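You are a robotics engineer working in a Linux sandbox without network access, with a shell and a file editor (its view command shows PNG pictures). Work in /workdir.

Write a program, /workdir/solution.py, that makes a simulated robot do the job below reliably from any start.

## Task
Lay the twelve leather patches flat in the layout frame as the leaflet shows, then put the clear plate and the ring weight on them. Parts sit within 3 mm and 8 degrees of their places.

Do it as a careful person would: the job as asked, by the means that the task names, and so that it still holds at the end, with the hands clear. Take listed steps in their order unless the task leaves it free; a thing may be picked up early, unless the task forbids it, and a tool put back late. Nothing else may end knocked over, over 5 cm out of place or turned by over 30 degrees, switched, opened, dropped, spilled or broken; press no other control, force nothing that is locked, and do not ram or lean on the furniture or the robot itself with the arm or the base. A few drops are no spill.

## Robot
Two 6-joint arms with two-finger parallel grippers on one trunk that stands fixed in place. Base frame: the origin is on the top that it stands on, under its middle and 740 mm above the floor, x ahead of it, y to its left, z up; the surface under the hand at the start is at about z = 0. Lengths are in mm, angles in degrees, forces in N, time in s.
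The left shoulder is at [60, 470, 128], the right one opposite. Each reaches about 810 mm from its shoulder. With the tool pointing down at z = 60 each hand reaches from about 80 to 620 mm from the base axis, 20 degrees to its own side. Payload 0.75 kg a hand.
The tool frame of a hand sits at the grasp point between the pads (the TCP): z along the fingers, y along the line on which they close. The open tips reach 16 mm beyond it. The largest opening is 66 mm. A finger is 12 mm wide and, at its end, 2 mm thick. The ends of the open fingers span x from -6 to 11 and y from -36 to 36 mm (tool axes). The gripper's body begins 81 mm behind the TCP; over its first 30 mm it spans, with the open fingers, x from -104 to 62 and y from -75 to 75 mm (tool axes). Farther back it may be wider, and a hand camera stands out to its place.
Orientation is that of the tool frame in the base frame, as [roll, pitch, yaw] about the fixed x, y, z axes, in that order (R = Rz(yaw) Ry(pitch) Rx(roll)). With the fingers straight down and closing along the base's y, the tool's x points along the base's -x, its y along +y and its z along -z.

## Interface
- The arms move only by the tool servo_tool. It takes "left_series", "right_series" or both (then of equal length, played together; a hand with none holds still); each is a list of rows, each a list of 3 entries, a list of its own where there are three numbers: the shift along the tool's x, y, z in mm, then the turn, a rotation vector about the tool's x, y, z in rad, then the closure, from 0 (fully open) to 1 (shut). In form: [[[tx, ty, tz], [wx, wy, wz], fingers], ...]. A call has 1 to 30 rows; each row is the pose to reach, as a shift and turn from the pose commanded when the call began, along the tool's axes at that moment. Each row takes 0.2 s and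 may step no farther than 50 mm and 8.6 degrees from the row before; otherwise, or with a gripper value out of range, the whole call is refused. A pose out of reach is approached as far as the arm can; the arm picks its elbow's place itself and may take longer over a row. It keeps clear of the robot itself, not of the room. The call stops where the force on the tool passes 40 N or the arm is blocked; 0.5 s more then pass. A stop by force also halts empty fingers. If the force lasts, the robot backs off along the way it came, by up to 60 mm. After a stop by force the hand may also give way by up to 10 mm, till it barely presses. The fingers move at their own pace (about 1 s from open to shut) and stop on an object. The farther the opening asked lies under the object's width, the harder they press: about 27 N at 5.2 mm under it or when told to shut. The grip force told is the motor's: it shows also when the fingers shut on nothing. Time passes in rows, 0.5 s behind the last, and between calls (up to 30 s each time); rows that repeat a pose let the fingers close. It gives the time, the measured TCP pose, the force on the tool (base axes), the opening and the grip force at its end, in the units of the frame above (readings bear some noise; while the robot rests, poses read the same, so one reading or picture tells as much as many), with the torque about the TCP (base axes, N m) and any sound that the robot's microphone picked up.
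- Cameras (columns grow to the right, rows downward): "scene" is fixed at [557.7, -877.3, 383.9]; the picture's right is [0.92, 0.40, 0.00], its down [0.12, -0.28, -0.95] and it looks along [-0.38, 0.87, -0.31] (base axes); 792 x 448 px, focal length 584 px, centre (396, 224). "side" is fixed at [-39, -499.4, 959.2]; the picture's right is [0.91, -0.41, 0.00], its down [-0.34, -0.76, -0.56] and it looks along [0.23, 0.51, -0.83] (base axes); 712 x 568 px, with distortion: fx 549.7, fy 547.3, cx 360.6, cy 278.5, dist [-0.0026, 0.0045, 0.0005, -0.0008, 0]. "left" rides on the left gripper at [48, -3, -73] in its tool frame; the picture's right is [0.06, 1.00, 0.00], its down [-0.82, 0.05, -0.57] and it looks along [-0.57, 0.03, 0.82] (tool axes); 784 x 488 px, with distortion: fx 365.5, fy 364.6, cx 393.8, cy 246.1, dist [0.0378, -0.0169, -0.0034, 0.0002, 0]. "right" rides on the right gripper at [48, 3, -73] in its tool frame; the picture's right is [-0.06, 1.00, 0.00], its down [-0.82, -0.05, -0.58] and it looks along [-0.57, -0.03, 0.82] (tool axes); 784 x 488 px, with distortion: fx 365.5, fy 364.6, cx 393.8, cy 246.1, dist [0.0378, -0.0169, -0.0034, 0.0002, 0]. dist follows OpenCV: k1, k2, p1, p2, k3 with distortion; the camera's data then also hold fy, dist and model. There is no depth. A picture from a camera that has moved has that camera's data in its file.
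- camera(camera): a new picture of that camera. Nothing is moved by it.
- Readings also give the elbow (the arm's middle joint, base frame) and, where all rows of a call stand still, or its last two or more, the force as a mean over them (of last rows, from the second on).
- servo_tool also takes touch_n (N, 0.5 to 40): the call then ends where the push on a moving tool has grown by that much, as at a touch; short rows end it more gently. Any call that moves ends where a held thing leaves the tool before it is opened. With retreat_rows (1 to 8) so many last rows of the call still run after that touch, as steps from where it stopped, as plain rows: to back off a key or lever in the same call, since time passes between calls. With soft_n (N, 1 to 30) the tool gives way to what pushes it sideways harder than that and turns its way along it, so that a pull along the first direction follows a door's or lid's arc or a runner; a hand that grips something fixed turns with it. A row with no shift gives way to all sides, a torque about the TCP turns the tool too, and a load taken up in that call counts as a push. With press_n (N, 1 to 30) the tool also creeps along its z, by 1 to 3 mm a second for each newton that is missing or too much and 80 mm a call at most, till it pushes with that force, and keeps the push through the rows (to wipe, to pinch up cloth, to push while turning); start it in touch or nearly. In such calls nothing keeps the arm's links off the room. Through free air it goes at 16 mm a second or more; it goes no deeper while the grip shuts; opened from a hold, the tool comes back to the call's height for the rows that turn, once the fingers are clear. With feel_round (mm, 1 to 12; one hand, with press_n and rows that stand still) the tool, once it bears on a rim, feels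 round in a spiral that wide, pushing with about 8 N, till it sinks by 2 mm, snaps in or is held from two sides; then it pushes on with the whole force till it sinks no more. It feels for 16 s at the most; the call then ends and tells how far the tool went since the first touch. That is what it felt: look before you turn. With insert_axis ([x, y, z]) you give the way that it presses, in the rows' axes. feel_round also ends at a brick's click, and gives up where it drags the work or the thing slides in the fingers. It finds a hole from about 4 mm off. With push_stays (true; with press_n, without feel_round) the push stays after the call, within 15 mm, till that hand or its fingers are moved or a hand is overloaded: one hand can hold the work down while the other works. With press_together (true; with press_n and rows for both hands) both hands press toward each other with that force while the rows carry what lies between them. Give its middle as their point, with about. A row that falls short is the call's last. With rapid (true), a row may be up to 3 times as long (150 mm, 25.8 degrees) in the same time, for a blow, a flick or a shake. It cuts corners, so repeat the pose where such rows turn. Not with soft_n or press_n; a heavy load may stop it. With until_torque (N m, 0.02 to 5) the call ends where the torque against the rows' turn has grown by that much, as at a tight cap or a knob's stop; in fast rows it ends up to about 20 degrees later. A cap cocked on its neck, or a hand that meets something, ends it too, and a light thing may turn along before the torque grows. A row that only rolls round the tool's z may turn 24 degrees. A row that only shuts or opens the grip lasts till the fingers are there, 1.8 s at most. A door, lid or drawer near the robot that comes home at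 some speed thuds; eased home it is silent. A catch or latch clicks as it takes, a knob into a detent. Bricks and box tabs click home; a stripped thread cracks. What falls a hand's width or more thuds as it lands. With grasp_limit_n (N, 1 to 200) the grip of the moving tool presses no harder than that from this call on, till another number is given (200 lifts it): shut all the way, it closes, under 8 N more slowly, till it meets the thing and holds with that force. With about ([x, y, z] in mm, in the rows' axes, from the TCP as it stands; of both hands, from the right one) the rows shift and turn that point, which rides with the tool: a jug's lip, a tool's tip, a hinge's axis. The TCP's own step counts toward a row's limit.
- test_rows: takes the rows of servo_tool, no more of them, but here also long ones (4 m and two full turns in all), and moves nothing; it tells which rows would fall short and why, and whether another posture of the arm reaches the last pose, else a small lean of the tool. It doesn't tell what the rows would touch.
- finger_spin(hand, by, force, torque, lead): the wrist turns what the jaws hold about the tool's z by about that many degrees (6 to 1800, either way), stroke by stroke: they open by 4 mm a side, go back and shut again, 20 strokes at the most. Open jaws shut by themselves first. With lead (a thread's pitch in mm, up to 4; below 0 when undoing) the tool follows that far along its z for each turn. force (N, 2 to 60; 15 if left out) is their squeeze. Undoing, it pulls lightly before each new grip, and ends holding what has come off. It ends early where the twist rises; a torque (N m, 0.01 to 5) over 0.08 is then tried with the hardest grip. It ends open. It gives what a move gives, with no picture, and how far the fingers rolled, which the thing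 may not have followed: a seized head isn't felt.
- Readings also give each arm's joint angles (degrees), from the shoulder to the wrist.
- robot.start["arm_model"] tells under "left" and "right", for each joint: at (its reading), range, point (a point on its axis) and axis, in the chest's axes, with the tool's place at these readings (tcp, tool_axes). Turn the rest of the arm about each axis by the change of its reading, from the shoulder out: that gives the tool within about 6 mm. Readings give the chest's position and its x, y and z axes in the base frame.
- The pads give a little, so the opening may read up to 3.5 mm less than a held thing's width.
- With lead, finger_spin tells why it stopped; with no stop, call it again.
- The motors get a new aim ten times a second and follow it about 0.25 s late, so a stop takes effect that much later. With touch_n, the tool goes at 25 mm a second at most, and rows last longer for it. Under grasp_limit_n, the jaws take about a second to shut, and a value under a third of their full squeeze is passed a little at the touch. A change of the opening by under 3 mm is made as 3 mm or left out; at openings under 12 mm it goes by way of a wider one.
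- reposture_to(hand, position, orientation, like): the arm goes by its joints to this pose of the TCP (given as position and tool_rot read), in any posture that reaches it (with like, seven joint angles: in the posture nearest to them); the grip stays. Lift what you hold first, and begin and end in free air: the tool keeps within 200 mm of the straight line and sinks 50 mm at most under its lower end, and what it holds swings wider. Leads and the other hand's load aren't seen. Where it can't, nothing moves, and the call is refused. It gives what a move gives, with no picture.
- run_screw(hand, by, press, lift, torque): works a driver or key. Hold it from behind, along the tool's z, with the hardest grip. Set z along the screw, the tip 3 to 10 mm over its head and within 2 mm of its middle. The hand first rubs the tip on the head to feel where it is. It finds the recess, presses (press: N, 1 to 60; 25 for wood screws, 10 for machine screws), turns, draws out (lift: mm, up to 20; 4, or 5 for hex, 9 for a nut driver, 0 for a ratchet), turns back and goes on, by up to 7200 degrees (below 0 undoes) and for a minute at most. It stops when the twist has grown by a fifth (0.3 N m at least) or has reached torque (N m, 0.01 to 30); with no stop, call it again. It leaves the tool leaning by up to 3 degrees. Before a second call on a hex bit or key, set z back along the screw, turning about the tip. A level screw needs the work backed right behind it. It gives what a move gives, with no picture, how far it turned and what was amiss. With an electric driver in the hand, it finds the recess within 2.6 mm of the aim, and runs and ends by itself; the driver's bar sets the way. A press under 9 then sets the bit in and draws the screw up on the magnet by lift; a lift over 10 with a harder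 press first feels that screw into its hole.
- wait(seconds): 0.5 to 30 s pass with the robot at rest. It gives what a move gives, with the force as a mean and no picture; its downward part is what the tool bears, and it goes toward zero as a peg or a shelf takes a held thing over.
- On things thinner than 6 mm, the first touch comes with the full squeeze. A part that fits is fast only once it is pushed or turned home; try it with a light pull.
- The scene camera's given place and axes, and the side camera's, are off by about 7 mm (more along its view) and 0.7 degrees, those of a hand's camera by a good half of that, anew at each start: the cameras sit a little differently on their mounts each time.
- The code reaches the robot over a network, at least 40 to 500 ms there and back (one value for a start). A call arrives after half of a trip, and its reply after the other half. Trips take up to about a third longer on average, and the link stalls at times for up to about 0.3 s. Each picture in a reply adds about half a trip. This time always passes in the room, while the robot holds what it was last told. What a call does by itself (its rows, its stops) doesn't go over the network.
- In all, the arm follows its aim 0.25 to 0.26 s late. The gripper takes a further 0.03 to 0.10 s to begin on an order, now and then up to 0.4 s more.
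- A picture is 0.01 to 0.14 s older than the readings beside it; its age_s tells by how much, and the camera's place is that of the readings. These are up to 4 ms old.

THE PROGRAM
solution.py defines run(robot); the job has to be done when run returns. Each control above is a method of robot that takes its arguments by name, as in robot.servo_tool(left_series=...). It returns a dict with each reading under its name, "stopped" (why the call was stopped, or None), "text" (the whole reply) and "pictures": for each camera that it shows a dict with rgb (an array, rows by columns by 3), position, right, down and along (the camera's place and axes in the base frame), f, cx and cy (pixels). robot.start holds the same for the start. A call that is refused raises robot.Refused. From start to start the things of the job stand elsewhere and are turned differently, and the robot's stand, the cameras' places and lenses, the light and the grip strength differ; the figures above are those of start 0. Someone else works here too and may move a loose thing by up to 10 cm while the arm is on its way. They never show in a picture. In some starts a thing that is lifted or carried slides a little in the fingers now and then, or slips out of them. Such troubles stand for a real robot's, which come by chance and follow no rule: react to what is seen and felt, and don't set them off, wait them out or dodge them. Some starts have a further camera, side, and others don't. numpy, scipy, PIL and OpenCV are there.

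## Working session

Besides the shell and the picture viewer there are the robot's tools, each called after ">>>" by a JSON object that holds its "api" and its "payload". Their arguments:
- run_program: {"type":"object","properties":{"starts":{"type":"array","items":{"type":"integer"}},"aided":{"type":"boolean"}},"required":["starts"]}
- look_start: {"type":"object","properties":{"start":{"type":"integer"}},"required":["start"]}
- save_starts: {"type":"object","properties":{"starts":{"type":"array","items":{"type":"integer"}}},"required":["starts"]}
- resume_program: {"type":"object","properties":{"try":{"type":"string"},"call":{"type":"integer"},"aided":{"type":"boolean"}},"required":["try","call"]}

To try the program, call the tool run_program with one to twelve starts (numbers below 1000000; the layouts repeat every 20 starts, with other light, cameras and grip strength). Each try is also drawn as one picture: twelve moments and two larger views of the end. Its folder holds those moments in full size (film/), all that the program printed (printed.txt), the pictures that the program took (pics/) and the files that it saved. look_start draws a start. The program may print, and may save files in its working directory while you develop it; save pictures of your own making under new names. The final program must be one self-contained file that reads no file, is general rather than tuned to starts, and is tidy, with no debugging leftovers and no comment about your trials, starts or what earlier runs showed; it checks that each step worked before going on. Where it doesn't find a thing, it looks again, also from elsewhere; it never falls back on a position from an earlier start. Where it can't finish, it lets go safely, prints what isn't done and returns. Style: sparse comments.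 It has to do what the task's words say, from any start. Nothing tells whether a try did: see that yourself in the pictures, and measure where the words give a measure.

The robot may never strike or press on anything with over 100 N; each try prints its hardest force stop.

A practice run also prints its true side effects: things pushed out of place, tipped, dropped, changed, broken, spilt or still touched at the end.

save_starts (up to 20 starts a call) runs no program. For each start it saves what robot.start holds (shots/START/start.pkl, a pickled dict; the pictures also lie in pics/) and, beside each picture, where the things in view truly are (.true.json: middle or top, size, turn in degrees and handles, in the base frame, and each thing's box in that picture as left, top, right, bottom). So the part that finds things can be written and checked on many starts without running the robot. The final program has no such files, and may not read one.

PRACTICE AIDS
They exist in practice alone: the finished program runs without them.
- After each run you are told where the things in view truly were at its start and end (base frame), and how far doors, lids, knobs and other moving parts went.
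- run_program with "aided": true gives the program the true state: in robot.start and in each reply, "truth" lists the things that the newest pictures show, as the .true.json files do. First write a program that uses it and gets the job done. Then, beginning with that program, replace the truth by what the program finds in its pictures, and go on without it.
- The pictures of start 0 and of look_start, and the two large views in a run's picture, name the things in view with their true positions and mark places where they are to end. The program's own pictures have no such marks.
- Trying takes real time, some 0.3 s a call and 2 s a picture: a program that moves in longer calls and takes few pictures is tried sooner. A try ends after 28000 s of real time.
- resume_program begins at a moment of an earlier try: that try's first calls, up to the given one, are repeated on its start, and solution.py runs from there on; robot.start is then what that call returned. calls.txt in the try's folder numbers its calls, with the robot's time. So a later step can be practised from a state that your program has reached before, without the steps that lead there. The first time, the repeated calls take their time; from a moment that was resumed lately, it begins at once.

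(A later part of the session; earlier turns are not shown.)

```bash
cd /workdir && cat src/30_arm.py
```

```text
# ---------------------------------------------------------------- the arms

SHOULDER = np.array([60., 470., 128.])
UPPER_ARM, FOREARM, HAND = np.array([59.55, 0, 300.]), 300., 199.8
UPPER_LEAN = np.arctan2(UPPER_ARM[0], UPPER_ARM[2])
STRAIGHT = UPPER_LEAN / RAD
TOOL_AXES = np.array([[0, 0, 1.], [0, 1, 0], [-1, 0, 0]])
BACK_ROOM, ELBOW_STOP = 103., 147.5
# An arm's errors: six joint offsets, six ways to flex, a shift of the camera, a move of the shoulder.
ARM_DOUBT = np.r_[[2.] * 6, [.9] * 6, [.35] * 3, [.15] * 3, [.8] * 3]


def forward(q, side):
    """The tool's pose at six joint angles; side is 1 for the left arm and -1 for the right one."""
    R = turn([0, 0, -side * q[0]]) @ turn([0, q[1], 0])
    elbow = SHOULDER * [1, side, 1] + R @ UPPER_ARM
    R = R @ turn([0, q[2] - 90, 0])
    wrist = elbow + R[:, 0] * FOREARM
    R = R @ turn([-side * q[3], 0, 0]) @ turn([0, q[4], 0]) @ turn([-side * q[5], 0, 0])
    return pose(wrist + R[:, 0] * HAND, R @ TOOL_AXES)


def backward(T, side):
    wrist = T[:3, 3] - T[:3, 2] * HAND - SHOULDER * [1, side, 1]
    upper, out = norm(UPPER_ARM), norm(wrist[:2])
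    bend = np.arccos(np.clip((wrist @ wrist - upper ** 2 - FOREARM ** 2) / (2 * upper * FOREARM), -1, 1))
    swing = np.arctan2(wrist[1], wrist[0]) / RAD
    lift = np.arctan2(out, wrist[2]) - np.arctan2(FOREARM * np.sin(bend), upper + FOREARM * np.cos(bend))
    M = (turn([0, 0, swing]) @ turn([0, (lift + bend) / RAD - 90, 0])).T @ T[:3, :3] @ TOOL_AXES.T
    rest = [lift - UPPER_LEAN, bend + UPPER_LEAN, -side * np.arctan2(M[1, 0], -M[2, 0]),
            np.arccos(np.clip(M[0, 0], -1, 1)), -side * np.arctan2(M[0, 1], M[0, 2])]
    return np.r_[-side * swing, np.array(rest) / RAD]


def joint_error(q, errors):
    upper, fore = np.sin(q[1] * RAD + UPPER_LEAN), np.sin((q[1] + q[2]) * RAD)
    hand = forward(np.r_[0, q[1:]], 1)[0, 2]
    flex = errors[6:12] * [upper, fore, hand, fore, hand, hand]
    return errors[:6] + [0, flex[:3].sum(), flex[3:5].sum(), 0, flex[5], 0]


def true_tool(q, side, errors):
    return pose(errors[18:21]) @ forward(q + joint_error(q, errors), side)


def lever(q):
    return norm(UPPER_ARM) * np.sin(q[1] * RAD + UPPER_LEAN) + FOREARM * np.sin((q[1] + q[2]) * RAD)


class Joints:
    """How far the aim has to lead each joint: by its sag, and by its play in the way that it turns."""

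    def __init__(self):
        self.ways = np.zeros(6)
        self.learnt = np.zeros((6, 2))
        self.P = np.tile(np.diag([.5, .1]) ** 2, (6, 1, 1))

    def lead(self, q, ways):
        play = np.array([.15, .3 + .0018 * lever(q), .4, .08, .22, .13])
        sag = np.array([0, .0025 * lever(q), .4, 0, 0, 0])
        return ways * np.maximum(play + self.learnt[:, 1], 0) + self.learnt[:, 0] - sag

    def unsettle(self, by):
        self.P += np.diag([.04 + by, .015 + by / 4]) ** 2

    def learn(self, miss):
        for j in np.flatnonzero(abs(self.ways) > .9):
            h = np.array([1, self.ways[j]])
            gain = self.P[j] @ h / (h @ self.P[j] @ h + .16 ** 2)
            self.learnt[j] = np.clip(self.learnt[j] + gain * miss[j], [-3, -.5], [3, 1])
            self.P[j] -= np.outer(gain, h @ self.P[j])


class Estimate:
    """A Kalman filter over the errors of both arms and the poses of the things."""

    def __init__(self, things):
        self.things = things
        size = len(ARM_DOUBT)
        self.errors = np.zeros(2 * size)
        self.arm_slots = {1: slice(0, size), -1: slice(size, 2 * size)}
        for i, thing in enumerate(things):
            thing.slot = slice(2 * size + 6 * i, 2 * size + 6 * i + 6)
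        self.P = np.diag(np.r_[ARM_DOUBT, ARM_DOUBT, np.ones(6 * len(things))] ** 2)

    def put(self, thing, T, doubt):
        thing.pose, thing.rest, thing.lost = T, None, False
        self.P[thing.slot], self.P[:, thing.slot] = 0, 0
        self.P[thing.slot, thing.slot] = doubt

    def loosen(self, thing, doubt):
        self.P[thing.slot, thing.slot] += doubt

    def effect(self, arm, point):
        """How each error of the arm shifts a point that rides with its camera."""
        H, errors, here = np.zeros((6, len(self.P))), arm.errors, pose(point)
        local = inv(arm.camera) @ here
        for i, step in enumerate(np.eye(len(errors)) * .01):
            H[:, arm.slot.start + i] = shift_between(here, arm.camera_with(errors + step) @ local) * 100
        return H

    def expect(self, arm, thing):
        H = -self.effect(arm, thing.pose[:3, 3])
        H[:, thing.slot] = np.eye(6)
        return H, H @ self.P @ H.T + arm.unmodelled

    def tension(self, arm, thing, seen):
        H, S = self.expect(arm, thing)
        give = inv(np.eye(6) + seen.info @ S)
        return H, S, give, give @ (seen.pull + seen.info @ shift_between(thing.pose, seen.pose))

    def surprises(self, arm, thing, seen):
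        _, S, _, force = self.tension(arm, thing, seen)
        return force @ S @ force > 30

    def learn(self, arm, thing, seen):
        H, _, give, force = self.tension(arm, thing, seen)
        gain = self.P @ H.T
        step = gain @ force
        self.P -= gain @ give @ seen.info @ gain.T
        self.P = (self.P + self.P.T) / 2
        self.P[arm.slot, arm.slot] += np.diag((ARM_DOUBT * .012) ** 2)
        self.errors += step[:len(self.errors)]
        for other in self.things:
            if other.pose is not None:
                other.pose = shifted(other.pose, step[other.slot])

    def reload(self, arm):
        """A change of load bends the arm anew."""
        self.P[arm.slot, arm.slot] += np.diag(np.r_[[0] * 6, [.4] * 6, [0] * 9] ** 2)


def camera_pose(picture):
    axes = np.array([picture[k] for k in ("right", "down", "along")]).T
    return pose(picture["position"], Rotation.from_matrix(axes).as_matrix())


class Arm:
    """One arm. Its poses are true ones: the readings, corrected by the estimate of its errors.

    load is the thing in its fingers, and hold the pose of that thing in the tool frame.
    """

    def __init__(self, robot, name, estimate):
        self.robot, self.name, self.estimate = robot, name, estimate
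        self.side = 1 if name == "left" else -1
        self.slot = estimate.arm_slots[self.side]
        self.read(robot.start)
        picture = robot.start["pictures"][name]
        self.mount = self.given_mount = inv(forward(self.q, self.side)) @ camera_pose(picture)
        self.wood = np.zeros(2, np.float32)
        self.unmodelled = spread(.3, .3, .1, .1)
        self.aim, self.closure, self.joints = self.q.copy(), 0., Joints()
        self.load = self.hold = self.held_opening = self.known = None

    def read(self, reply):
        R = Rotation.from_euler("xyz", reply[self.name + "_tool_rot"], degrees=True).as_matrix()
        self.q = backward(pose(reply[self.name + "_position"], R), self.side)
        self.opening = reply[self.name + "_gripper_width"]
        self.elbow = reply[self.name + "_joint angles"][3]

    @property
    def errors(self):
        return self.estimate.errors[self.slot]

    @property
    def tool(self):
        return true_tool(self.q, self.side, self.errors)

    def camera_with(self, errors):
        return true_tool(self.q, self.side, errors) @ shifted(self.mount, errors[12:18])

    @property
    def camera(self):
        key = self.errors.tobytes(), self.mount.tobytes(), self.q.tobytes()
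        if self.known is None or self.known[0] != key:
            self.known = key, self.camera_with(self.errors)
        return self.known[1]

    def joints_for(self, T):
        true = q = backward(pose(-self.errors[18:21]) @ T, self.side)
        for _ in range(3):
            q = true - joint_error(q, self.errors)
        return q

    def strain(self, T, lift=0., bend=36.):
        """How awkward it is to hold the tool at T and up to lift above it; infinite where it is out of reach."""
        for q in (self.joints_for(raised(T, lift)), self.joints_for(T)):
            if not (q[2] > bend and 12 < q[4] < 120 and abs(q[3]) < 80 and abs(q[5]) < 166):
                return np.inf
        return abs(q[5]) / 40 + abs(q[3]) / 4 + max(50 - q[2], 0) / 3

    def lowest(self, T):
        """The height of the lowest point of the fingers and their load, with the tool at T."""
        points = [tip_corners(T, self.opening)]
        if self.load:
            points.append(carry(T @ self.hold, np.c_[self.load.corners, np.zeros(len(self.load.corners))]))
        return np.vstack(points)[:, 2].min()

    def at_height(self, T, z):
        return raised(T, z - self.lowest(T))

    def within_reach(self, T):
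        inward = -unit(np.r_[T[:2, 3] - SHOULDER[:2] * [1, self.side], 0])
        while self.joints_for(T)[2] < 40:
            T = pose(5 * inward) @ T
        return T

    def eased(self, T):
        """T, leaned out about the fingertips till the elbow is off its stop and clear of the wall behind."""
        outward = unit(np.r_[T[:2, 3] - SHOULDER[:2] * [1, self.side], 0])
        for _ in range(70):
            swing, lift, elbow = self.joints_for(T)[:3] * RAD
            behind = (20 - UPPER_ARM[2] * np.sin(lift)) * np.sin(swing) + 30 * np.cos(swing)
            if behind < BACK_ROOM and elbow < ELBOW_STOP * RAD:
                break
            T = shifted(T @ pose(TIPS), np.r_[0, 0, 0, np.cross([0, 0, .5], outward)]) @ pose(-TIPS)
        return T

    def call(self, control, **arguments):
        try:
            reply = getattr(self.robot, control)(**arguments)
        except self.robot.Refused as refusal:
            raise Trouble("%s arm: %s" % (self.name, refusal)) from None
        self.read(reply)
        return reply

    def send(self, aims, **options):
        origin = inv(forward(self.aim, self.side))
        rows = [origin @ forward(q, self.side) for q in aims]
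        rows = [[T[:3, 3].tolist(), (turn_of(T[:3, :3]) * RAD).tolist(), self.closure] for T in rows]
        reply = self.call("servo_tool", **{self.name + "_series": rows}, **options)
        self.aim = aims[-1]
        if reply["stopped"]:
            self.aim = self.q.copy()
            self.joints.unsettle(1.)
            raise Trouble("%s arm: %s" % (self.name, reply["stopped"]))

    def follow(self, path, ways=None, touching=False):
        """Run through joint angles, aiming beyond them by the play and the sag of the joints."""
        ways, last, aims = self.joints.ways if ways is None else ways, self.q, [self.aim]
        self.joints.unsettle(.012 * abs(path[-1] - self.q)[:5].max())
        for q in path:
            ways = np.clip(ways + (q - last) / .05, -1, 1)
            aim, last = q + self.joints.lead(q, ways), q
            gap = shift_between(forward(aims[-1], self.side), forward(aim, self.side))
            parts = int(max(norm(gap[:3]) / 45, norm(gap[3:]) / 8)) + 1
            aims += list(np.linspace(aims[-1], aim, parts + 1)[1:])
        for i in range(1, len(aims), 30):
            self.send(aims[i:i + 30])
        self.joints.ways = ways
        if not touching:
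            self.joints.learn(last - self.q)

    def go_to(self, q):
        """Set the aim anew, in absolute terms."""
        goal = forward(q, self.side)
        angles = Rotation.from_matrix(goal[:3, :3]).as_euler("xyz", degrees=True)
        self.call("reposture_to", hand=self.name, position=goal[:3, 3].tolist(), orientation=angles.tolist())
        self.aim = q

    def fold(self):
        """Bend a stretched arm. Its elbow gives way in the right direction only while it is lowered briskly."""
        swing, slant, roll = self.q[0], self.q[1] + (self.q[2] - STRAIGHT) / 2, self.q[5]

        def posture(lower, bend):
            lift, elbow = slant + lower - bend / 2, STRAIGHT + bend
            return np.array([swing, lift, elbow, 0, 180 - lift - elbow, roll])

        for attempt in range(10):
            with suppress(Trouble):
                if self.elbow < STRAIGHT + 2:
                    self.send([posture(0, 0)] * min(attempt, 4) + [posture(4, 0), posture(8, 3), posture(9, 8)])
                    self.go_to(posture(8, 8))
                if self.elbow > STRAIGHT + 1:
                    self.send([posture(4, 12), posture(6, 24), posture(6, 34)])
            if self.elbow > STRAIGHT + 15:
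                return
            self.go_to(posture(0, 6))
        raise Trouble("the %s arm stays stretched" % self.name)

    def move(self, *goals, step=28., touching=False):
        """Straight lines through the goals, the wrist rolling by the way that is open to it."""
        path, here, q0 = [], self.tool, self.q
        for goal in map(self.eased, goals):
            if np.isinf(self.strain(goal, bend=27)):
                raise Trouble("the %s arm cannot reach %s" % (self.name, goal[:3, 3].round()))
            q1 = self.joints_for(goal)
            lean = np.cross(here[:3, 2], goal[:3, 2])
            lean = lean * np.arcsin(min(norm(lean), 1)) / max(norm(lean), 1e-9) / RAD
            turning = norm(lean) + abs(q1[5] - q0[5] - q1[0] + q0[0]) + abs(q1[3] - q0[3]) / 2
            count = int(max(norm(goal[:3, 3] - here[:3, 3]) / step, turning / 5, abs(q1 - q0).max() / 6)) + 1
            for part in np.arange(1, count + 1) / count:
                q = self.joints_for(self.eased(shifted(here, np.r_[goal[:3, 3] - here[:3, 3], lean] * part)))
                path.append(np.r_[q[:5], q0[5] + (q1[5] - q0[5]) * part])
            here, q0 = goal, q1
        self.follow(path, touching=touching)

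    def descend(self, goal, slack):
        """Go down to the goal, bearing only lightly on whatever the hand meets there."""
        for beyond in (.5, 2, 3.5):
            self.move(raised(goal, -beyond), step=8., touching=True)
            if self.tool[2, 3] - goal[2, 3] < slack:
                return
        raise Trouble("the %s hand met something on its way down" % self.name)

    def settle(self, goal, across=1., height=1., angle=1., tries=8, point=TIPS):
        """Correct by the readings till a point of the tool is at its place in the goal."""
        for attempt in range(tries + 1):
            miss = shift_between(self.tool @ pose(point), goal @ pose(point))
            if norm(miss[:2]) < across and abs(miss[2]) < height and abs(miss[5]) < angle and norm(miss[3:5]) < 1.2:
                return True
            if attempt == tries:
                return False
            q = self.by_wrist(miss, point)
            rest = shift_between(true_tool(q, self.side, self.errors) @ pose(point), goal @ pose(point))
            if abs(rest[2]) > height or norm(rest[3:5]) > 1:
                q = self.joints_for(goal)
            self.follow([np.where(abs(q - self.q) < .06, self.q, q)], np.zeros(6))

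    def by_wrist(self, miss, point):
        """Joint angles that mend a small miss with the wrist alone, which is finer than the arm."""
        here = self.tool @ pose(point)
        J = [shift_between(here, true_tool(self.q + e, self.side, self.errors) @ pose(point)) for e in np.eye(6)[3:] * .1]
        return self.q + np.r_[0, 0, 0, .1 * np.linalg.solve(np.array(J).T[[0, 1, 5]], miss[[0, 1, 5]])]

    def grip(self, opening, **options):
        self.closure = float(np.clip(1 - opening / FULL_OPENING, 0, 1))
        try:
            self.send([self.aim] * 2, **options)
        except Trouble:
            self.send([self.aim] * 2, **options)

    def look(self):
        picture = self.robot.camera(camera=self.name)["pictures"][self.name]
        self.q = backward(camera_pose(picture) @ inv(self.given_mount), self.side)
        return View(picture, self)

    def set_load(self, thing, hold=None):
        if (thing or self.load).heavy:
            self.joints.unsettle(.4)
            self.estimate.reload(self)
        self.load, self.hold, self.held_opening = thing, hold, self.opening
```

```bash
cd /workdir && cat src/40_table.py
```

```text
# ---------------------------------------------------------------- getting about and finding things

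CARRY_Z, POST_CLEAR_Z = 55., 94.
NARROW, WIDE = (10, 4, 3), (28, 14, 6, 4, 3)
PARK = (250., 390., 140.)
TOUR = [(x, y) for y in (-60, -220, 300, 100, -370, 420) for x in (440, 360, 290, 220, 130)]


class Table:
    """The arms, and what is known of the things on the table."""

    def __init__(self, robot):
        self.robot = robot
        self.patches = [Patch(column, row) for column in range(4) for row in range(3)]
        self.frame, self.plate, self.ring = Frame(self.patches), Plate(), Ring()
        self.parts = [*self.patches, self.plate, self.ring]
        self.estimate = Estimate([self.frame, *self.parts])
        self.arms = [Arm(robot, name, self.estimate) for name in ("right", "left")]
        self.pedestals = []

    def place_of(self, thing):
        if thing.rest is not None:
            return self.frame.pose @ thing.rest
        return None if thing.lost else thing.pose

    def obstacles(self, but=None):
        """The footprint and top height of everything that is known to stand about."""
        blocks = [(circle(PEDESTAL_RADIUS, 8, p), PEDESTAL_Z) for p in self.pedestals]
        for thing in (self.frame, *self.parts):
            T = self.place_of(thing)
            if thing is not but and T is not None:
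                blocks += [(footprint(T, corners), T[2, 3] + top) for corners, top in thing.blocks()]
        return blocks

    def clear_height(self, arm, a, b):
        way = np.linspace(a[:2, 3], b[:2, 3], 30)
        reach = 75 + (norm(arm.load.corners, axis=1).max() if arm.load else 0)
        near = [top for corners, top in self.obstacles() if room_inside(corners, way).max() > -reach]
        return max(CARRY_Z, max(near, default=0) + 13)

    def travel(self, arm, goal):
        """Up, across above all that stands in the way, and down."""
        here = arm.tool
        z = self.clear_height(arm, here, goal)
        if arm.lowest(here) < z - 6:
            arm.move(arm.at_height(here, z), step=14.)
        if arm.lowest(goal) < z - 3:
            arm.move(arm.at_height(goal, z))
        arm.move(goal, step=14. if arm.lowest(goal) < z - 3 else 28.)

    def park(self, arm):
        if arm.tool[1, 3] * arm.side < PARK[1] - 30 or arm.lowest(arm.tool) < CARRY_Z + 30:
            self.travel(arm, hand_pose(np.multiply(PARK, [1, arm.side, 1])))

    def use(self, arm):
        for other in self.arms:
            if other is not arm:
                self.park(other)

    def look(self, arm):
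        """A picture with the arm's load blanked out, once its place in the fingers is measured anew."""
        view = arm.look()
        if not arm.load:
            return view
        seen = best_fit(view, arm.load, arm.tool @ arm.hold, (spread(1, 1, .3, 2), NARROW), (spread(4, 4, 8, 10), WIDE))
        if not seen:
            raise Unseen("the %s is not seen in the hand" % arm.load.name)
        arm.hold = inv(arm.tool) @ seen.pose
        return view.without(arm.load, seen.pose)

    def look_down(self, arm, x, y):
        """A wide view. It is taken from lower down far out on the right, where the tray hangs."""
        self.use(arm)
        self.travel(arm, arm.within_reach(hand_pose([x, y, 105 if x > 340 and y < -120 else 150], 0, -12)))
        return self.look(arm)

    def accept(self, view, thing, seen):
        """Learn from a sighting. Gives the thing's pose as this picture shows it."""
        local = inv(view.camera) @ seen.pose
        self.estimate.learn(view.arm, thing, seen)
        return view.camera @ local

    def sight(self, view, thing):
        """Follow a thing from where it should be; if it is not about there, it is lost."""
        doubt, moved = self.estimate.expect(view.arm, thing)[1], spread(6, 0, 0, 4)
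        upset = moved if thing is self.frame else spread(6, 5, 6, 4)
        seen = best_fit(view, thing, thing.pose, (doubt, NARROW), (doubt + moved, WIDE), (doubt + upset, WIDE))
        if not seen:
            thing.lost = True
            raise Trouble("the %s is not where it was" % thing.name)
        if self.estimate.surprises(view.arm, thing, seen):
            self.estimate.loosen(thing, upset)
        return self.accept(view, thing, seen)

    def detect(self, view, thing, centre, z=None, taken=()):
        """The best sighting of a thing round the centre, but not at the taken poses.

        Without z it may lie higher or lower, and tilted.
        """
        doubt, reaches = (spread(8, 8, 4, 4), (12, 6, 4, 3)) if z is None else (spread(3, 2, .5, 4), (6, 3, 3))
        if thing is self.plate:
            guesses = search_plate(view, thing, centre, 180)
        elif z is None:
            guesses = search(view, thing, thing.usual_z, centre, 180, (.92, .96, 1, 1.04, 1.08))
        else:
            guesses = search(view, thing, z, centre, 180, (1,))
        guesses = [T for T in guesses if all(norm(view.project(T[:3, 3]) - view.project(P[:3, 3])) > 16 for P in taken)]
        trials = [track(view, thing, T, doubt, reaches) for T in guesses]
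        trials = [seen for seen in trials if seen and seen.beats(*thing.to_find) and thing.plausible(view, seen.pose)]
        return max(trials, key=lambda seen: seen.agree - tilt_of(seen.pose) / 100, default=None)

    def adopt(self, view, thing, seen, z=None):
        """Take a thing that was found anew into the estimate."""
        if thing.pose is None or thing is not self.frame or self.estimate.surprises(view.arm, thing, seen):
            T = level([*seen.pose[:2, 3], seen.pose[2, 3] if z is None else z], yaw_of(seen.pose))
            self.estimate.put(thing, T, spread(50, 8, 4, 20) if z is None else spread(50, .2, .05, 20))
        thing.lost = False
        self.accept(view, thing, seen)
        if z is None:
            self.estimate.loosen(thing, spread(1, 2, 2, 1))

    def spot(self, view, thing, centre):
        """Look for a thing anywhere but where other patches are known to lie."""
        others = [self.place_of(p) for p in self.patches if p is not thing and thing in self.patches]
        seen = self.detect(view, thing, centre, taken=[T for T in others if T is not None])
        if seen:
            self.adopt(view, thing, seen, 0. if thing is self.frame else None)
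        return bool(seen)

    def scan(self, view, centre):
        """Tell which patch is on each pedestal in view: the one whose shape matches best."""
        loose = [p for p in self.patches if p.rest is None and all(arm.load is not p for arm in self.arms)]
        places = [self.place_of(p)[:2, 3] for p in self.patches if p.rest is not None]
        trials = [(self.detect(view, p, centre, PEDESTAL_Z), p) for p in loose]
        for seen, patch in sorted([t for t in trials if t[0]], key=lambda t: -t[0].agree):
            here = seen.pose[:2, 3]
            if seen.beats(.88, .75) and all(norm(here - p) > 20 for p in places):
                places.append(here)
                if patch.lost or norm(here - patch.pose[:2, 3]) > 20:
                    self.adopt(view, patch, seen, PEDESTAL_Z)
                    self.pedestals.append(patch.pose[:2, 3])

    def find(self, thing):
        """Look for a thing round its last place, then all over the table."""
        nearby = [] if thing.pose is None else thing.pose[:2, 3] + [[20, 0], [90, 0], [-50, 0], [20, 90], [20, -90]]
        for x, y in [*nearby, *TOUR]:
            view = self.look_down(self.arms[int(y > 0)], max(x, 110), y)
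            if thing in self.patches and abs(y) > 120:
                self.scan(view, (x, y))
            if not thing.lost or self.spot(view, thing, (x, y)):
                return
        raise Missing("the %s is not to be found" % thing.name)

    def wake(self, arm):
        if arm.elbow < STRAIGHT + 15:
            arm.fold()
        arm.go_to(arm.aim)
        arm.mount = find_mount(self.robot.start["pictures"][arm.name], arm)

    def calibrate(self, arm):
        """Views of the frame from three sides tell how the arm truly stands."""
        for x, y in ((300, 20), (380, 20), (220, 20), (300, 130), (300, -90)):
            view = self.look_down(arm, x, y)
            arm.wood = view.wood()
            if self.spot(view, self.frame, (x, y)):
                break
        else:
            raise Missing("the %s arm does not see the layout frame" % arm.name)
        for place, yaw in (((0, 0, 75), 0), ((0, 110 * arm.side, 90), -50 * arm.side)):
            self.travel(arm, arm.within_reach(hand_pose(carry(self.frame.pose, place), yaw)))
            self.sight(self.look(arm), self.frame)

    def survey(self, arm):
        """Find the parts on this arm's side."""
        middle = 300 * arm.side + 33
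        for y in middle + arm.side * np.array([-88, 0, 88]):
            self.scan(self.look_down(arm, 220, y), (260, y))
        for x in (350, 440):
            view = self.look_down(arm, x, middle)
            for thing in (self.plate, self.ring):
                if thing.lost:
                    self.spot(view, thing, (x, middle))
```

```bash
cd /workdir && cat src/50_job.py
```

```text
# ---------------------------------------------------------------- the job

RELAY_COST = 40.


def resting(T):
    return level(T[:3, 3], yaw_of(T)) if tilt_of(T) < 3 else T


class Job(Table):
    def seats(self, part):
        """The poses in the frame that are right for a part."""
        return [self.plate.rest @ seat if part is self.ring else seat for seat in part.seats]

    def free_spot(self, part):
        """A place on the bare table that both arms reach, to hand a part over; None if there is none."""
        spots = np.array([[x, y] for x in range(40, 470, 10) for y in range(-150, 160, 10)], float)
        radius = norm(part.corners, axis=1).max()
        room = np.min([*[-room_inside(corners, spots) - radius - 12 for corners, _ in self.obstacles(part)],
                       *[norm(spots - p, axis=1) - radius - 62 for p in self.pedestals],
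                       *[565 - norm(spots - SHOULDER[:2] * [1, side], axis=1) for side in (1, -1)],
                       norm(spots, axis=1) - radius - 75], 0)
        return spots[room.argmax()] if room.max() > -8 else None

    def grasp_pose(self, arm, part, grip, obstacles):
        """The tool's pose for a grip, raised till the fingertips clear what is under them, and how awkward it is."""
        wanted = resting(part.pose) @ grip.tool
        T = arm.eased(wanted)
        tips = tip_corners(T, grip.width + grip.play)
        under = [top for corners, top in obstacles if room_inside(corners, tips[:, :2]).max() > -grip.play / 8]
        floor = max(under + [part.pose[2, 3] if part.pose[2, 3] < BOARD_Z + 3 else BOARD_Z])
        by = max(floor + .5 - tips[:, 2].min(), 0)
        lean = abs(turn_of((inv(wanted) @ T)[:3, :3]))
        return raised(T, by), 8 * by + 50 * max(by - 3.6, 0) + 12 * lean[0] + 3 * lean[1]

    def plan(self, part):
        """The arm and the grip that best take a part to its seat, or else to where the other arm can."""
        seats = [self.frame.pose @ seat for seat in self.seats(part)]
        spot, obstacles, options = self.free_spot(part), self.obstacles(part), []
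        for arm in self.arms:
            for grip in part.grips:
                start, cost = self.grasp_pose(arm, part, grip, obstacles)
                cost += grip.cost + arm.strain(start, part.lift)
                if np.isfinite(cost):
                    options.append((cost, arm, grip))
        relay = RELAY_COST if spot is not None and norm(part.pose[:2, 3] - spot) > 50 else np.inf
        best = (np.inf, None, None)
        for cost, arm, grip in sorted(options, key=lambda option: option[0]):
            if cost < best[0]:
                cost += min(relay, *[arm.strain(seat @ grip.tool, part.lift) for seat in seats])
                best = min(best, (cost, arm, grip), key=lambda option: option[0])
        if best[1] is None:
            raise Missing("the %s is out of reach" % part.name)
        return best[1:]

    def fetch(self, part):
        arm, grip = self.plan(part)
        self.use(arm)
        arm.closure = 1 - (grip.width + grip.play) / FULL_OPENING
        hover = resting(part.pose) @ grip.tool
        self.travel(arm, arm.at_height(hover, self.clear_height(arm, hover, hover)))
        before = part.pose
        self.sight(self.look(arm), part)
        if abs(shift_between(before, part.pose)).max() > 8:
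            raise Trouble("the %s lies elsewhere than it seemed" % part.name)
        grip.cost += 15
        for above, across in ((part.height + 5 if part is not self.plate else 20, 3), (2.5, grip.play / 6)):
            goal = self.grasp_pose(arm, part, grip, self.obstacles(part))[0]
            arm.move(raised(goal, above), step=12.)
            if not arm.settle(raised(goal, above), across, 2., 2., tries=20):
                raise Trouble("the hand does not come to rest at the %s" % part.name)
            if above > 3:
                self.sight(self.look(arm), part)
        arm.descend(goal, 1.)
        hold = inv(arm.tool) @ resting(part.pose)
        arm.grip(0, grasp_limit_n=part.squeeze)
        hold[1, 3] = inv(grip.tool)[1, 3]
        arm.set_load(part, hold)
        part.lost = True
        if abs(arm.opening - grip.width + 2) > 6:
            raise Unseen("the grip on the %s is %.0f mm wide" % (part.name, arm.opening))
        grip.cost -= 15
        arm.move(arm.at_height(arm.tool, self.clear_height(arm, arm.tool, arm.tool)), step=12.)

    def release(self, arm, play):
        """Let go, and draw the fingers straight up."""
        part, T = arm.load, arm.tool @ arm.hold
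        arm.grip(arm.opening + play)
        arm.set_load(None)
        self.estimate.put(part, T, spread(3, 3, 2, 4))
        arm.move(raised(arm.tool, 8), arm.at_height(arm.tool, self.clear_height(arm, arm.tool, arm.tool)), step=12.)

    def set_down(self, arm):
        """Put the load on the bare table, or else back where it was taken from."""
        part, spot = arm.load, self.free_spot(arm.load)
        place = resting(part.pose)
        if spot is not None:
            places = [(level([*spot, 0], yaw_of(self.frame.pose) + by), abs(by) / 4) for by in range(-165, 181, 15)]
            place = min(places, key=lambda p: arm.strain(p[0] @ inv(arm.hold), CARRY_Z, 30) + p[1])[0]
        goal = arm.at_height(place @ inv(arm.hold), place[2, 3] + (0 if part.heavy else 1))
        self.travel(arm, raised(goal, 9))
        arm.settle(raised(goal, 4), 4, 2, 4)
        arm.descend(goal, 1.)
        self.release(arm, 14)
        self.estimate.put(part, level([*part.pose[:2, 3], place[2, 3]], yaw_of(part.pose)), spread(4, .2, .05, 5))

    def line_up(self, arm, seat):
        """Bring the load exactly over its seat, as the camera shows them both. Gives the tool's pose for the seat."""
        part = arm.load
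        across, angle = (.9, .4) if part.heavy else (.7, .9)
        for slack in np.linspace(1, 1.7, 9):
            T = self.sight(self.look(arm), self.frame) @ seat
            goal, point = arm.at_height(T @ inv(arm.hold), T[2, 3] + part.poise), arm.hold[:3, 3]
            miss = shift_between(arm.tool @ arm.hold, goal @ arm.hold)
            if max(norm(miss[:2]) / across, abs(miss[2]) / 1.8, abs(miss[5]) / angle, norm(miss[3:5]) / 1.5) < slack:
                return T @ inv(arm.hold)
            if norm(miss[:2]) > 15:
                self.travel(arm, raised(goal, part.lift - part.poise))
            elif norm(miss[:3]) > 9 or norm(miss[:2]) > 3:
                arm.move(raised(goal, 5), step=10.)
            else:
                arm.settle(goal, across * .6, 1.3, angle * .6, tries=16, point=point)
        raise Trouble("the %s does not line up" % part.name)

    def thread(self, arm, goal):
        """Lower the load over the pins or the post."""
        part, hold = arm.load, arm.hold
        for height in np.arange(part.poise - 11, 4, -12):
            arm.descend(raised(goal, height), 3.)
            if height > part.poise - 12:
                self.look(arm)
                slid = shift_between(hold, arm.hold)
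                if norm(slid[:3]) > 3 or norm(slid[3:5]) > 2:
                    raise Trouble("the %s caught on its way down" % part.name)
        arm.descend(raised(goal, -2), 3.5)

    def deliver(self, arm):
        part = arm.load
        self.use(arm)
        strain, seat = min(((arm.strain(self.frame.pose @ seat @ inv(arm.hold), part.lift, 31), seat)
                            for seat in self.seats(part)), key=lambda option: option[0])
        if np.isinf(strain):
            self.look(arm)
            return self.set_down(arm)
        goal = self.frame.pose @ seat @ inv(arm.hold)
        self.travel(arm, arm.at_height(goal, self.clear_height(arm, goal, goal)))
        goal = self.line_up(arm, seat @ part.aim)
        if part.heavy:
            self.thread(arm, goal)
        self.release(arm, 20 if part.heavy else 4.5)
        part.pose = self.frame.pose @ seat

    def hover_over(self, part):
        """Bring a camera over a part, unless one is there."""
        goal = hand_pose([*part.pose[:2, 3], part.pose[2, 3] + part.lift + 25 * part.heavy], yaw_of(self.frame.pose))
        for arm in self.arms:
            if norm(carry(arm.tool, TIPS)[:2] - part.pose[:2, 3]) < 25:
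                return arm
        arm = self.arms[int(part.pose[1, 3] > 0)]
        self.use(arm)
        self.travel(arm, arm.within_reach(goal))
        return arm

    def nudge(self, arm, patch, T, seat):
        """Slide a patch that rides on a rib into its cell, under the shut fingertips."""
        corner = patch.corners[patch.room(inv(self.frame.pose) @ T).argmin()]
        start, end = (carry(P, [*corner * .35, patch.height]) for P in (T, seat))
        way = np.r_[(end - start)[:2], 0]
        goal = pose(start, arm.tool[:3, :3]) @ pose(-TIPS)
        arm.closure = 1.
        arm.move(raised(goal, 8), step=12.)
        arm.settle(raised(goal, 3), 3, 1.5, 5)
        arm.descend(raised(goal, -1.5), 2.5)
        arm.move(pose(way + unit(way) - [0, 0, 2.5]) @ goal, step=1., touching=True)
        arm.move(arm.at_height(arm.tool, CARRY_Z), step=12.)
        arm.grip(FULL_OPENING)

    def check(self, part, seat):
        """Look at a part that is about at its seat. It counts as laid only if it lies well."""
        arm = self.hover_over(part)
        view = self.look(arm)
        frame = self.sight(view.without(part, part.pose), self.frame)
        guess = inv(self.frame.pose) @ part.pose
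        guess = frame @ level([*guess[:2, 3], seat[2, 3]], yaw_of(guess))
        seen = best_fit(view, part, guess, (spread(1.5, .2, .2, 3), NARROW), (spread(2, 2, 3, 3), NARROW))
        if not seen:
            part.lost = True
            raise Trouble("the %s is not seen in the frame" % part.name)
        rest = inv(frame) @ seen.pose
        if part.lies_well(rest):
            part.rest = rest
            return
        self.estimate.put(part, seen.pose, spread(1, 1, 1.5, 2))
        part.misfits += 1
        if not part.heavy and part.misfits % 4:
            self.nudge(arm, part, seen.pose, frame @ seat)

    def near_seat(self, part):
        for seat in self.seats(part):
            miss = shift_between(self.frame.pose @ seat, part.pose)
            if norm(miss[:2]) < 7 and abs(miss[2]) < 6 and (abs(miss[5]) < 10 or part is self.ring):
                return seat

    def step(self, part):
        """Do whatever comes next for a part."""
        holder = next((arm for arm in self.arms if arm.load is part), None)
        if holder:
            self.deliver(holder)
        elif part.lost:
            self.find(part)
        elif self.near_seat(part) is not None and (part.misfits == 0 or not part.heavy and part.misfits % 4):
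            self.check(part, self.near_seat(part))
        else:
            self.fetch(part)
            part.misfits = 0

    def recover(self, trouble):
        """Find out what the hands still hold. A load that is held badly is put down."""
        for arm in self.arms:
            if arm.load:
                arm.call("wait", seconds=.5)
                if arm.opening < max(arm.held_opening - 10, 8):
                    part, T = arm.load, arm.tool @ arm.hold
                    arm.set_load(None)
                    part.pose = T
                    arm.grip(FULL_OPENING)
                elif isinstance(trouble, Unseen):
                    self.let_go(arm)

    def let_go(self, arm):
        part = arm.load
        if arm.lowest(arm.tool) < part.pose[2, 3] + 5 and norm((arm.tool @ arm.hold - part.pose)[:2, 3]) < 15:
            self.release(arm, 10)
        else:
            self.set_down(arm)
        part.lost = True

    def insist(self, action, *arguments):
        """Repeat an action till it goes through."""
        for _ in range(8):
            try:
                if self.frame.lost and self.frame.pose is not None:
                    self.find(self.frame)
                return action(*arguments)
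            except Missing:
                raise
            except Trouble as trouble:
                reason = str(trouble)
                with suppress(Trouble):
                    self.recover(trouble)
        raise Missing(reason)

    def bring(self, part):
        for _ in range(24):
            if part.rest is not None:
                return
            self.insist(self.step, part)
        raise Missing("the %s could not be laid" % part.name)

    def review(self):
        """Look over the laid patches. Gives those that are not seen where they were."""
        x, y = self.frame.pose[:2, 3]
        arm, amiss = self.arms[int(y > 0)], self.patches
        for ahead in (-35, 35):
            view = self.look_down(arm, x + ahead, y)
            frame = self.sight(view, self.frame)
            seen = {p: best_fit(view, p, frame @ p.rest, (spread(.5, .3, .5, 1), (5, 3))) for p in amiss}
            amiss = [p for p in amiss if not seen[p] or norm((inv(frame) @ seen[p].pose - p.rest)[:2, 3]) > 1.2]
        return amiss

    def work(self):
        for arm in self.arms:
            self.insist(self.wake, arm)
        for arm in self.arms:
            self.insist(self.calibrate, arm)
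            self.insist(self.survey, arm)
        for part in self.parts:
            if part.lost:
                self.insist(self.find, part)
        for patch in self.patches:
            self.bring(patch)
        for patch in self.insist(self.review):
            self.estimate.put(patch, self.frame.pose @ patch.rest, spread(2, 1, 1, 3))
            patch.misfits = 0
            self.bring(patch)
        self.bring(self.plate)
        self.bring(self.ring)


def run(robot):
    job = Job(robot)
    try:
        job.work()
    except Trouble as trouble:
        print("stopped:", trouble)
    for arm in job.arms:
        with suppress(Trouble):
            if arm.load:
                job.let_go(arm)
            job.park(arm)
    undone = [part.name for part in job.parts if part.rest is None]
    print("not done: " + ", ".join(undone) if undone else "done")
```

```bash
cd /workdir && cat src/90_debug.py && cat tmp/ed.py tmp/g.sh tmp/e10.py && ls runs | tail -30
```

```text
# ================= debug wrapper
import pickle, traceback, sys, types, os, io, time
np.set_printoptions(precision=2, suppress=True, linewidth=200)
_run = run
RESUME = None
_out = io.StringIO()
def D(*a): print(*a, file=_out)
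_print = print
def print(*a, **k):
    _print(*a, **k)
    if 'file' not in k: _print('!!', *a, file=_out)
class _Log:
    def __init__(s, robot):
        s.r, s.start, s.Refused, s.log, s.n, s.t = robot, robot.start, robot.Refused, [], 0, 0
        s.log.append(('start', None, s.strip(robot.start)))
    def strip(s, d):
        d = dict(d); d['pictures'] = {k: {a: b for a, b in v.items() if a != 'rgb'} for k, v in d.get('pictures', {}).items()}; d.pop('text', None)
        return d
    def __getattr__(s, name):
        def f(**kw):
            d = getattr(s.r, name)(**kw); s.n += 1; s.log.append((name, kw, s.strip(d))); s.t = d.get('t', s.t)
            if name == 'camera': D('      [pic %d %s]' % (s.n, kw['camera']))
            elif d.get('stopped'): D('      [call %d] %s' % (s.n, d['stopped']))
            if d.get('sound') or 'thud' in d.get('text', ''): D('      [call %d] sound' % s.n, d.get('sound'))
            return d
        return f
class _P(pickle.Pickler):
    def persistent_id(s, o):
        if isinstance(o, _Log): return 'robot'
        if isinstance(o, type) and globals().get(o.__name__) is o and o.__module__ == __name__: return o.__name__
def _load(path, robot=None):
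    class U(pickle.Unpickler):
        def persistent_load(s, k): return robot if k == 'robot' else globals()[k]
    return U(open(path, 'rb')).load()
def _wrap(cls, name, before=None, after=None):
    f = getattr(cls, name)
    def g(self, *a, **k):
        n = self.robot.n
        if before: before(self, *a, **k)
        r = f(self, *a, **k)
        if after: after(self, r, n, *a, **k)
        return r
    setattr(cls, name, g)
def _p6(T): return shift_between(pose(), T)
def _after_settle(self, ok, n, goal, *a, **k):
    p = pose(k.get('point', TIPS)); D('      settle', ok, self.robot.n - n, shift_between(self.tool @ p, goal @ p))
_wrap(Arm, 'settle', after=_after_settle)
_wrap(Arm, 'descend', after=lambda s, r, n, goal, slack: D('      descend', s.robot.n - n, shift_between(s.tool, goal)))
_wrap(Arm, 'grip', after=lambda s, r, n, o, **k: D('      grip', round(o, 1), '->', s.opening))
def _ck(self, part):
    D('STEP', part.name, 'call', self.robot.n, 't', self.robot.t); _P(open('ck_%d.pkl' % self.robot.n, 'wb')).dump(self)
_wrap(Job, 'step', before=_ck)
for _n in ('fetch', 'deliver', 'set_down', 'check', 'nudge', 'find', 'thread', 'review', 'calibrate', 'survey', 'let_go'):
    _wrap(Job, _n, before=lambda s, *a, _n=_n: D('  ' + _n, *[getattr(x, 'name', '') for x in a]))
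_wrap(Job, 'plan', after=lambda s, r, n, p: D('    plan', r[0].name, 'cost %.0f width %.1f play %.0f tilt %.0f yaw %.0f' % (r[1].cost, r[1].width, r[1].play, 180 - tilt_of(r[1].tool), yaw_of(r[1].tool @ pose(R=DOWN))), 'at', _p6(p.pose)))
_wrap(Job, 'line_up', after=lambda s, r, n, arm, seat: D('    lined up', shift_between(r @ arm.hold, arm.tool @ arm.hold)))
_wrap(Job, 'survey', after=lambda s, r, n, arm: D('    found', [(t.name[:9], t.pose[:3, 3].round().tolist()) for t in [s.frame] + s.parts if not t.lost]))
_wrap(Job, 'accept', after=lambda s, r, n, v, t, seen: D('      ->', t.name, _p6(t.pose), 'seen-est', shift_between(t.pose, r)))
_said = {}
def _rec(self, trouble):
    k = str(trouble); _said[k] = _said.get(k, 0) + 1
    if _said[k] < 3: print('again (call %d):' % self.robot.n, k[:150])
    else: D('!! again', k)
_wrap(Job, 'recover', before=_rec)
_track, _views = track, []
def track(view, thing, guess, doubt, reaches=(12, 4, 3)):
    r = _track(view, thing, guess, doubt, reaches)
    who = sys._getframe(1).f_code.co_name
    if who == 'best_fit': who = sys._getframe(2).f_code.co_name
    n = view.arm.robot.n
    if who not in ('detect', '<listcomp>') or (r and r.agree > .7):
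        D('      %s %s:' % (who, thing.name), r and 'agree %.2f share %.2f shift %s' % (r.agree, r.share, shift_between(guess, r.pose) if who not in ('detect', '<listcomp>') else _p6(r.pose).round()))
    if who not in ('detect', '<listcomp>'):
        _views.append(dict(n=n, who=who, name=thing.name, guess=guess, doubt=doubt, reaches=reaches, cam=view.camera, tool=view.arm.tool, wood=view.arm.wood, mount=view.arm.mount, opening=view.arm.opening,
                           arm=view.arm.name, seen=r and (r.pose, r.agree, r.share, r.debug[0].astype(np.float32), r.debug[1].astype(np.float32))))
    return r
_L = []
def _truth(thing):
    tr = _L[0].log[-1][2].get('truth')
    if not tr: return ''
    tr = tr.get('things', tr) if isinstance(tr, dict) else tr
    key = 'leather' if isinstance(thing, Patch) else thing.name.split()[-1]
    t = min((t for t in tr if key in t['name']), key=lambda t: norm(np.array(t['centre'][:2]) - thing.pose[:2, 3]), default=None)
    return t and 'TRUTH tilt %s z %s' % (t['tilt'], t['foot_top_z'])
for _c in (Patch, Plate, Ring):
    def _lw(self, rest, f=_c.lies_well):
        ok = f(self, rest); D('    REST', self.name, ok, shift_between(self.seats[0], rest), self.room(rest).min().round(2) if hasattr(self, 'room') else '', _truth(self)); return ok
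    _c.lies_well = _lw
def run(robot):
    L = _Log(robot); _L[:] = [L]; t0 = time.process_time()
    try:
        if RESUME and not robot.start.get('t') == 0:
            job = _load(RESUME, L); L.n = int(RESUME.split('ck_')[1][:-4]); L.log += [('skip', None, {})] * L.n
            Job.__new__ = lambda cls, *a: job; Job.__init__ = lambda s, r: None
            Job.wake = Job.calibrate = Job.survey = lambda s, a: None
        _run(L)
    except Exception: traceback.print_exc(file=sys.stdout); traceback.print_exc(file=_out)
    finally:
        pickle.dump(L.log, open('log.pkl', 'wb')); pickle.dump(_views, open('views.pkl', 'wb')); open('dbg.txt', 'w').write(_out.getvalue())
        _print('cpu %.0f s, nudges %d' % (time.process_time() - t0, _out.getvalue().count('  nudge')))
def ed(f,*pairs):
    f='/workdir/src/'+f; s=open(f).read()
    for a,b in zip(pairs[::2],pairs[1::2]):
        assert s.count(a)==1,(f,s.count(a),a[:70])
        s=s.replace(a,b)
    open(f,'w').write(s)
#!/bin/bash
# g.sh run pattern before after
grep -m1 -B${3:-15} -A${4:-15} -F "$2" /workdir/runs/$1*/dbg.txt | grep -v -E "^ +->|detect layout" | sed -E 's/ patch of column /_/; s/layout frame/frame/; s/ +/ /g; s/share/sh/; s/shift//; s/agree //' | cut -c1-150
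RESUME='/workdir/runs/024_start120/ck_395.pkl'
def _run(L):
    job=Job(L); arm=job.arms[1]
    def go(d,n):
        try: arm.send([arm.aim+np.array(d)*(i+1)/n for i in range(n)])
        except Trouble as t: out.append('STOP')
        out.append('%.1f(%.1f)'%(arm.q[1],(arm.aim-arm.q)[1]))
    def to(q2,q3,n):
        d=np.zeros(6); d[1]=q2-arm.aim[1]; d[2]=q3-arm.aim[2]; d[4]=(171-q2-q3-1)-arm.aim[4]; go(d,n)
    for q3,first,rows in ((37,1,1),(37,1,4),(37,3,1),(37,3,2),(37,3,4),(45,1,1),(41,1,1),(33,1,1),(37,1,1),(37,3,4)):
        out=[]; to(38,45,8); to(44.5,45,6); to(44.5,q3,4); go([0,-3,0,0,0,0],first); go([0,-4,0,0,0,0],rows); go([0]*6,2)
        print(q3,first,rows,*out)
015_start0
015_start4
016_start4
017_start4
018_start4
019_start4
020_start104
020_start21
020_start24
020_start31
020_start36
020_start4
020_start44
020_start64
020_start84
021_start4
022_start5
023_start101
023_start102
023_start103
023_start106
024_start106
024_start107
024_start108
024_start109
024_start116
024_start120
025_start120
026_start120
027_start120
```

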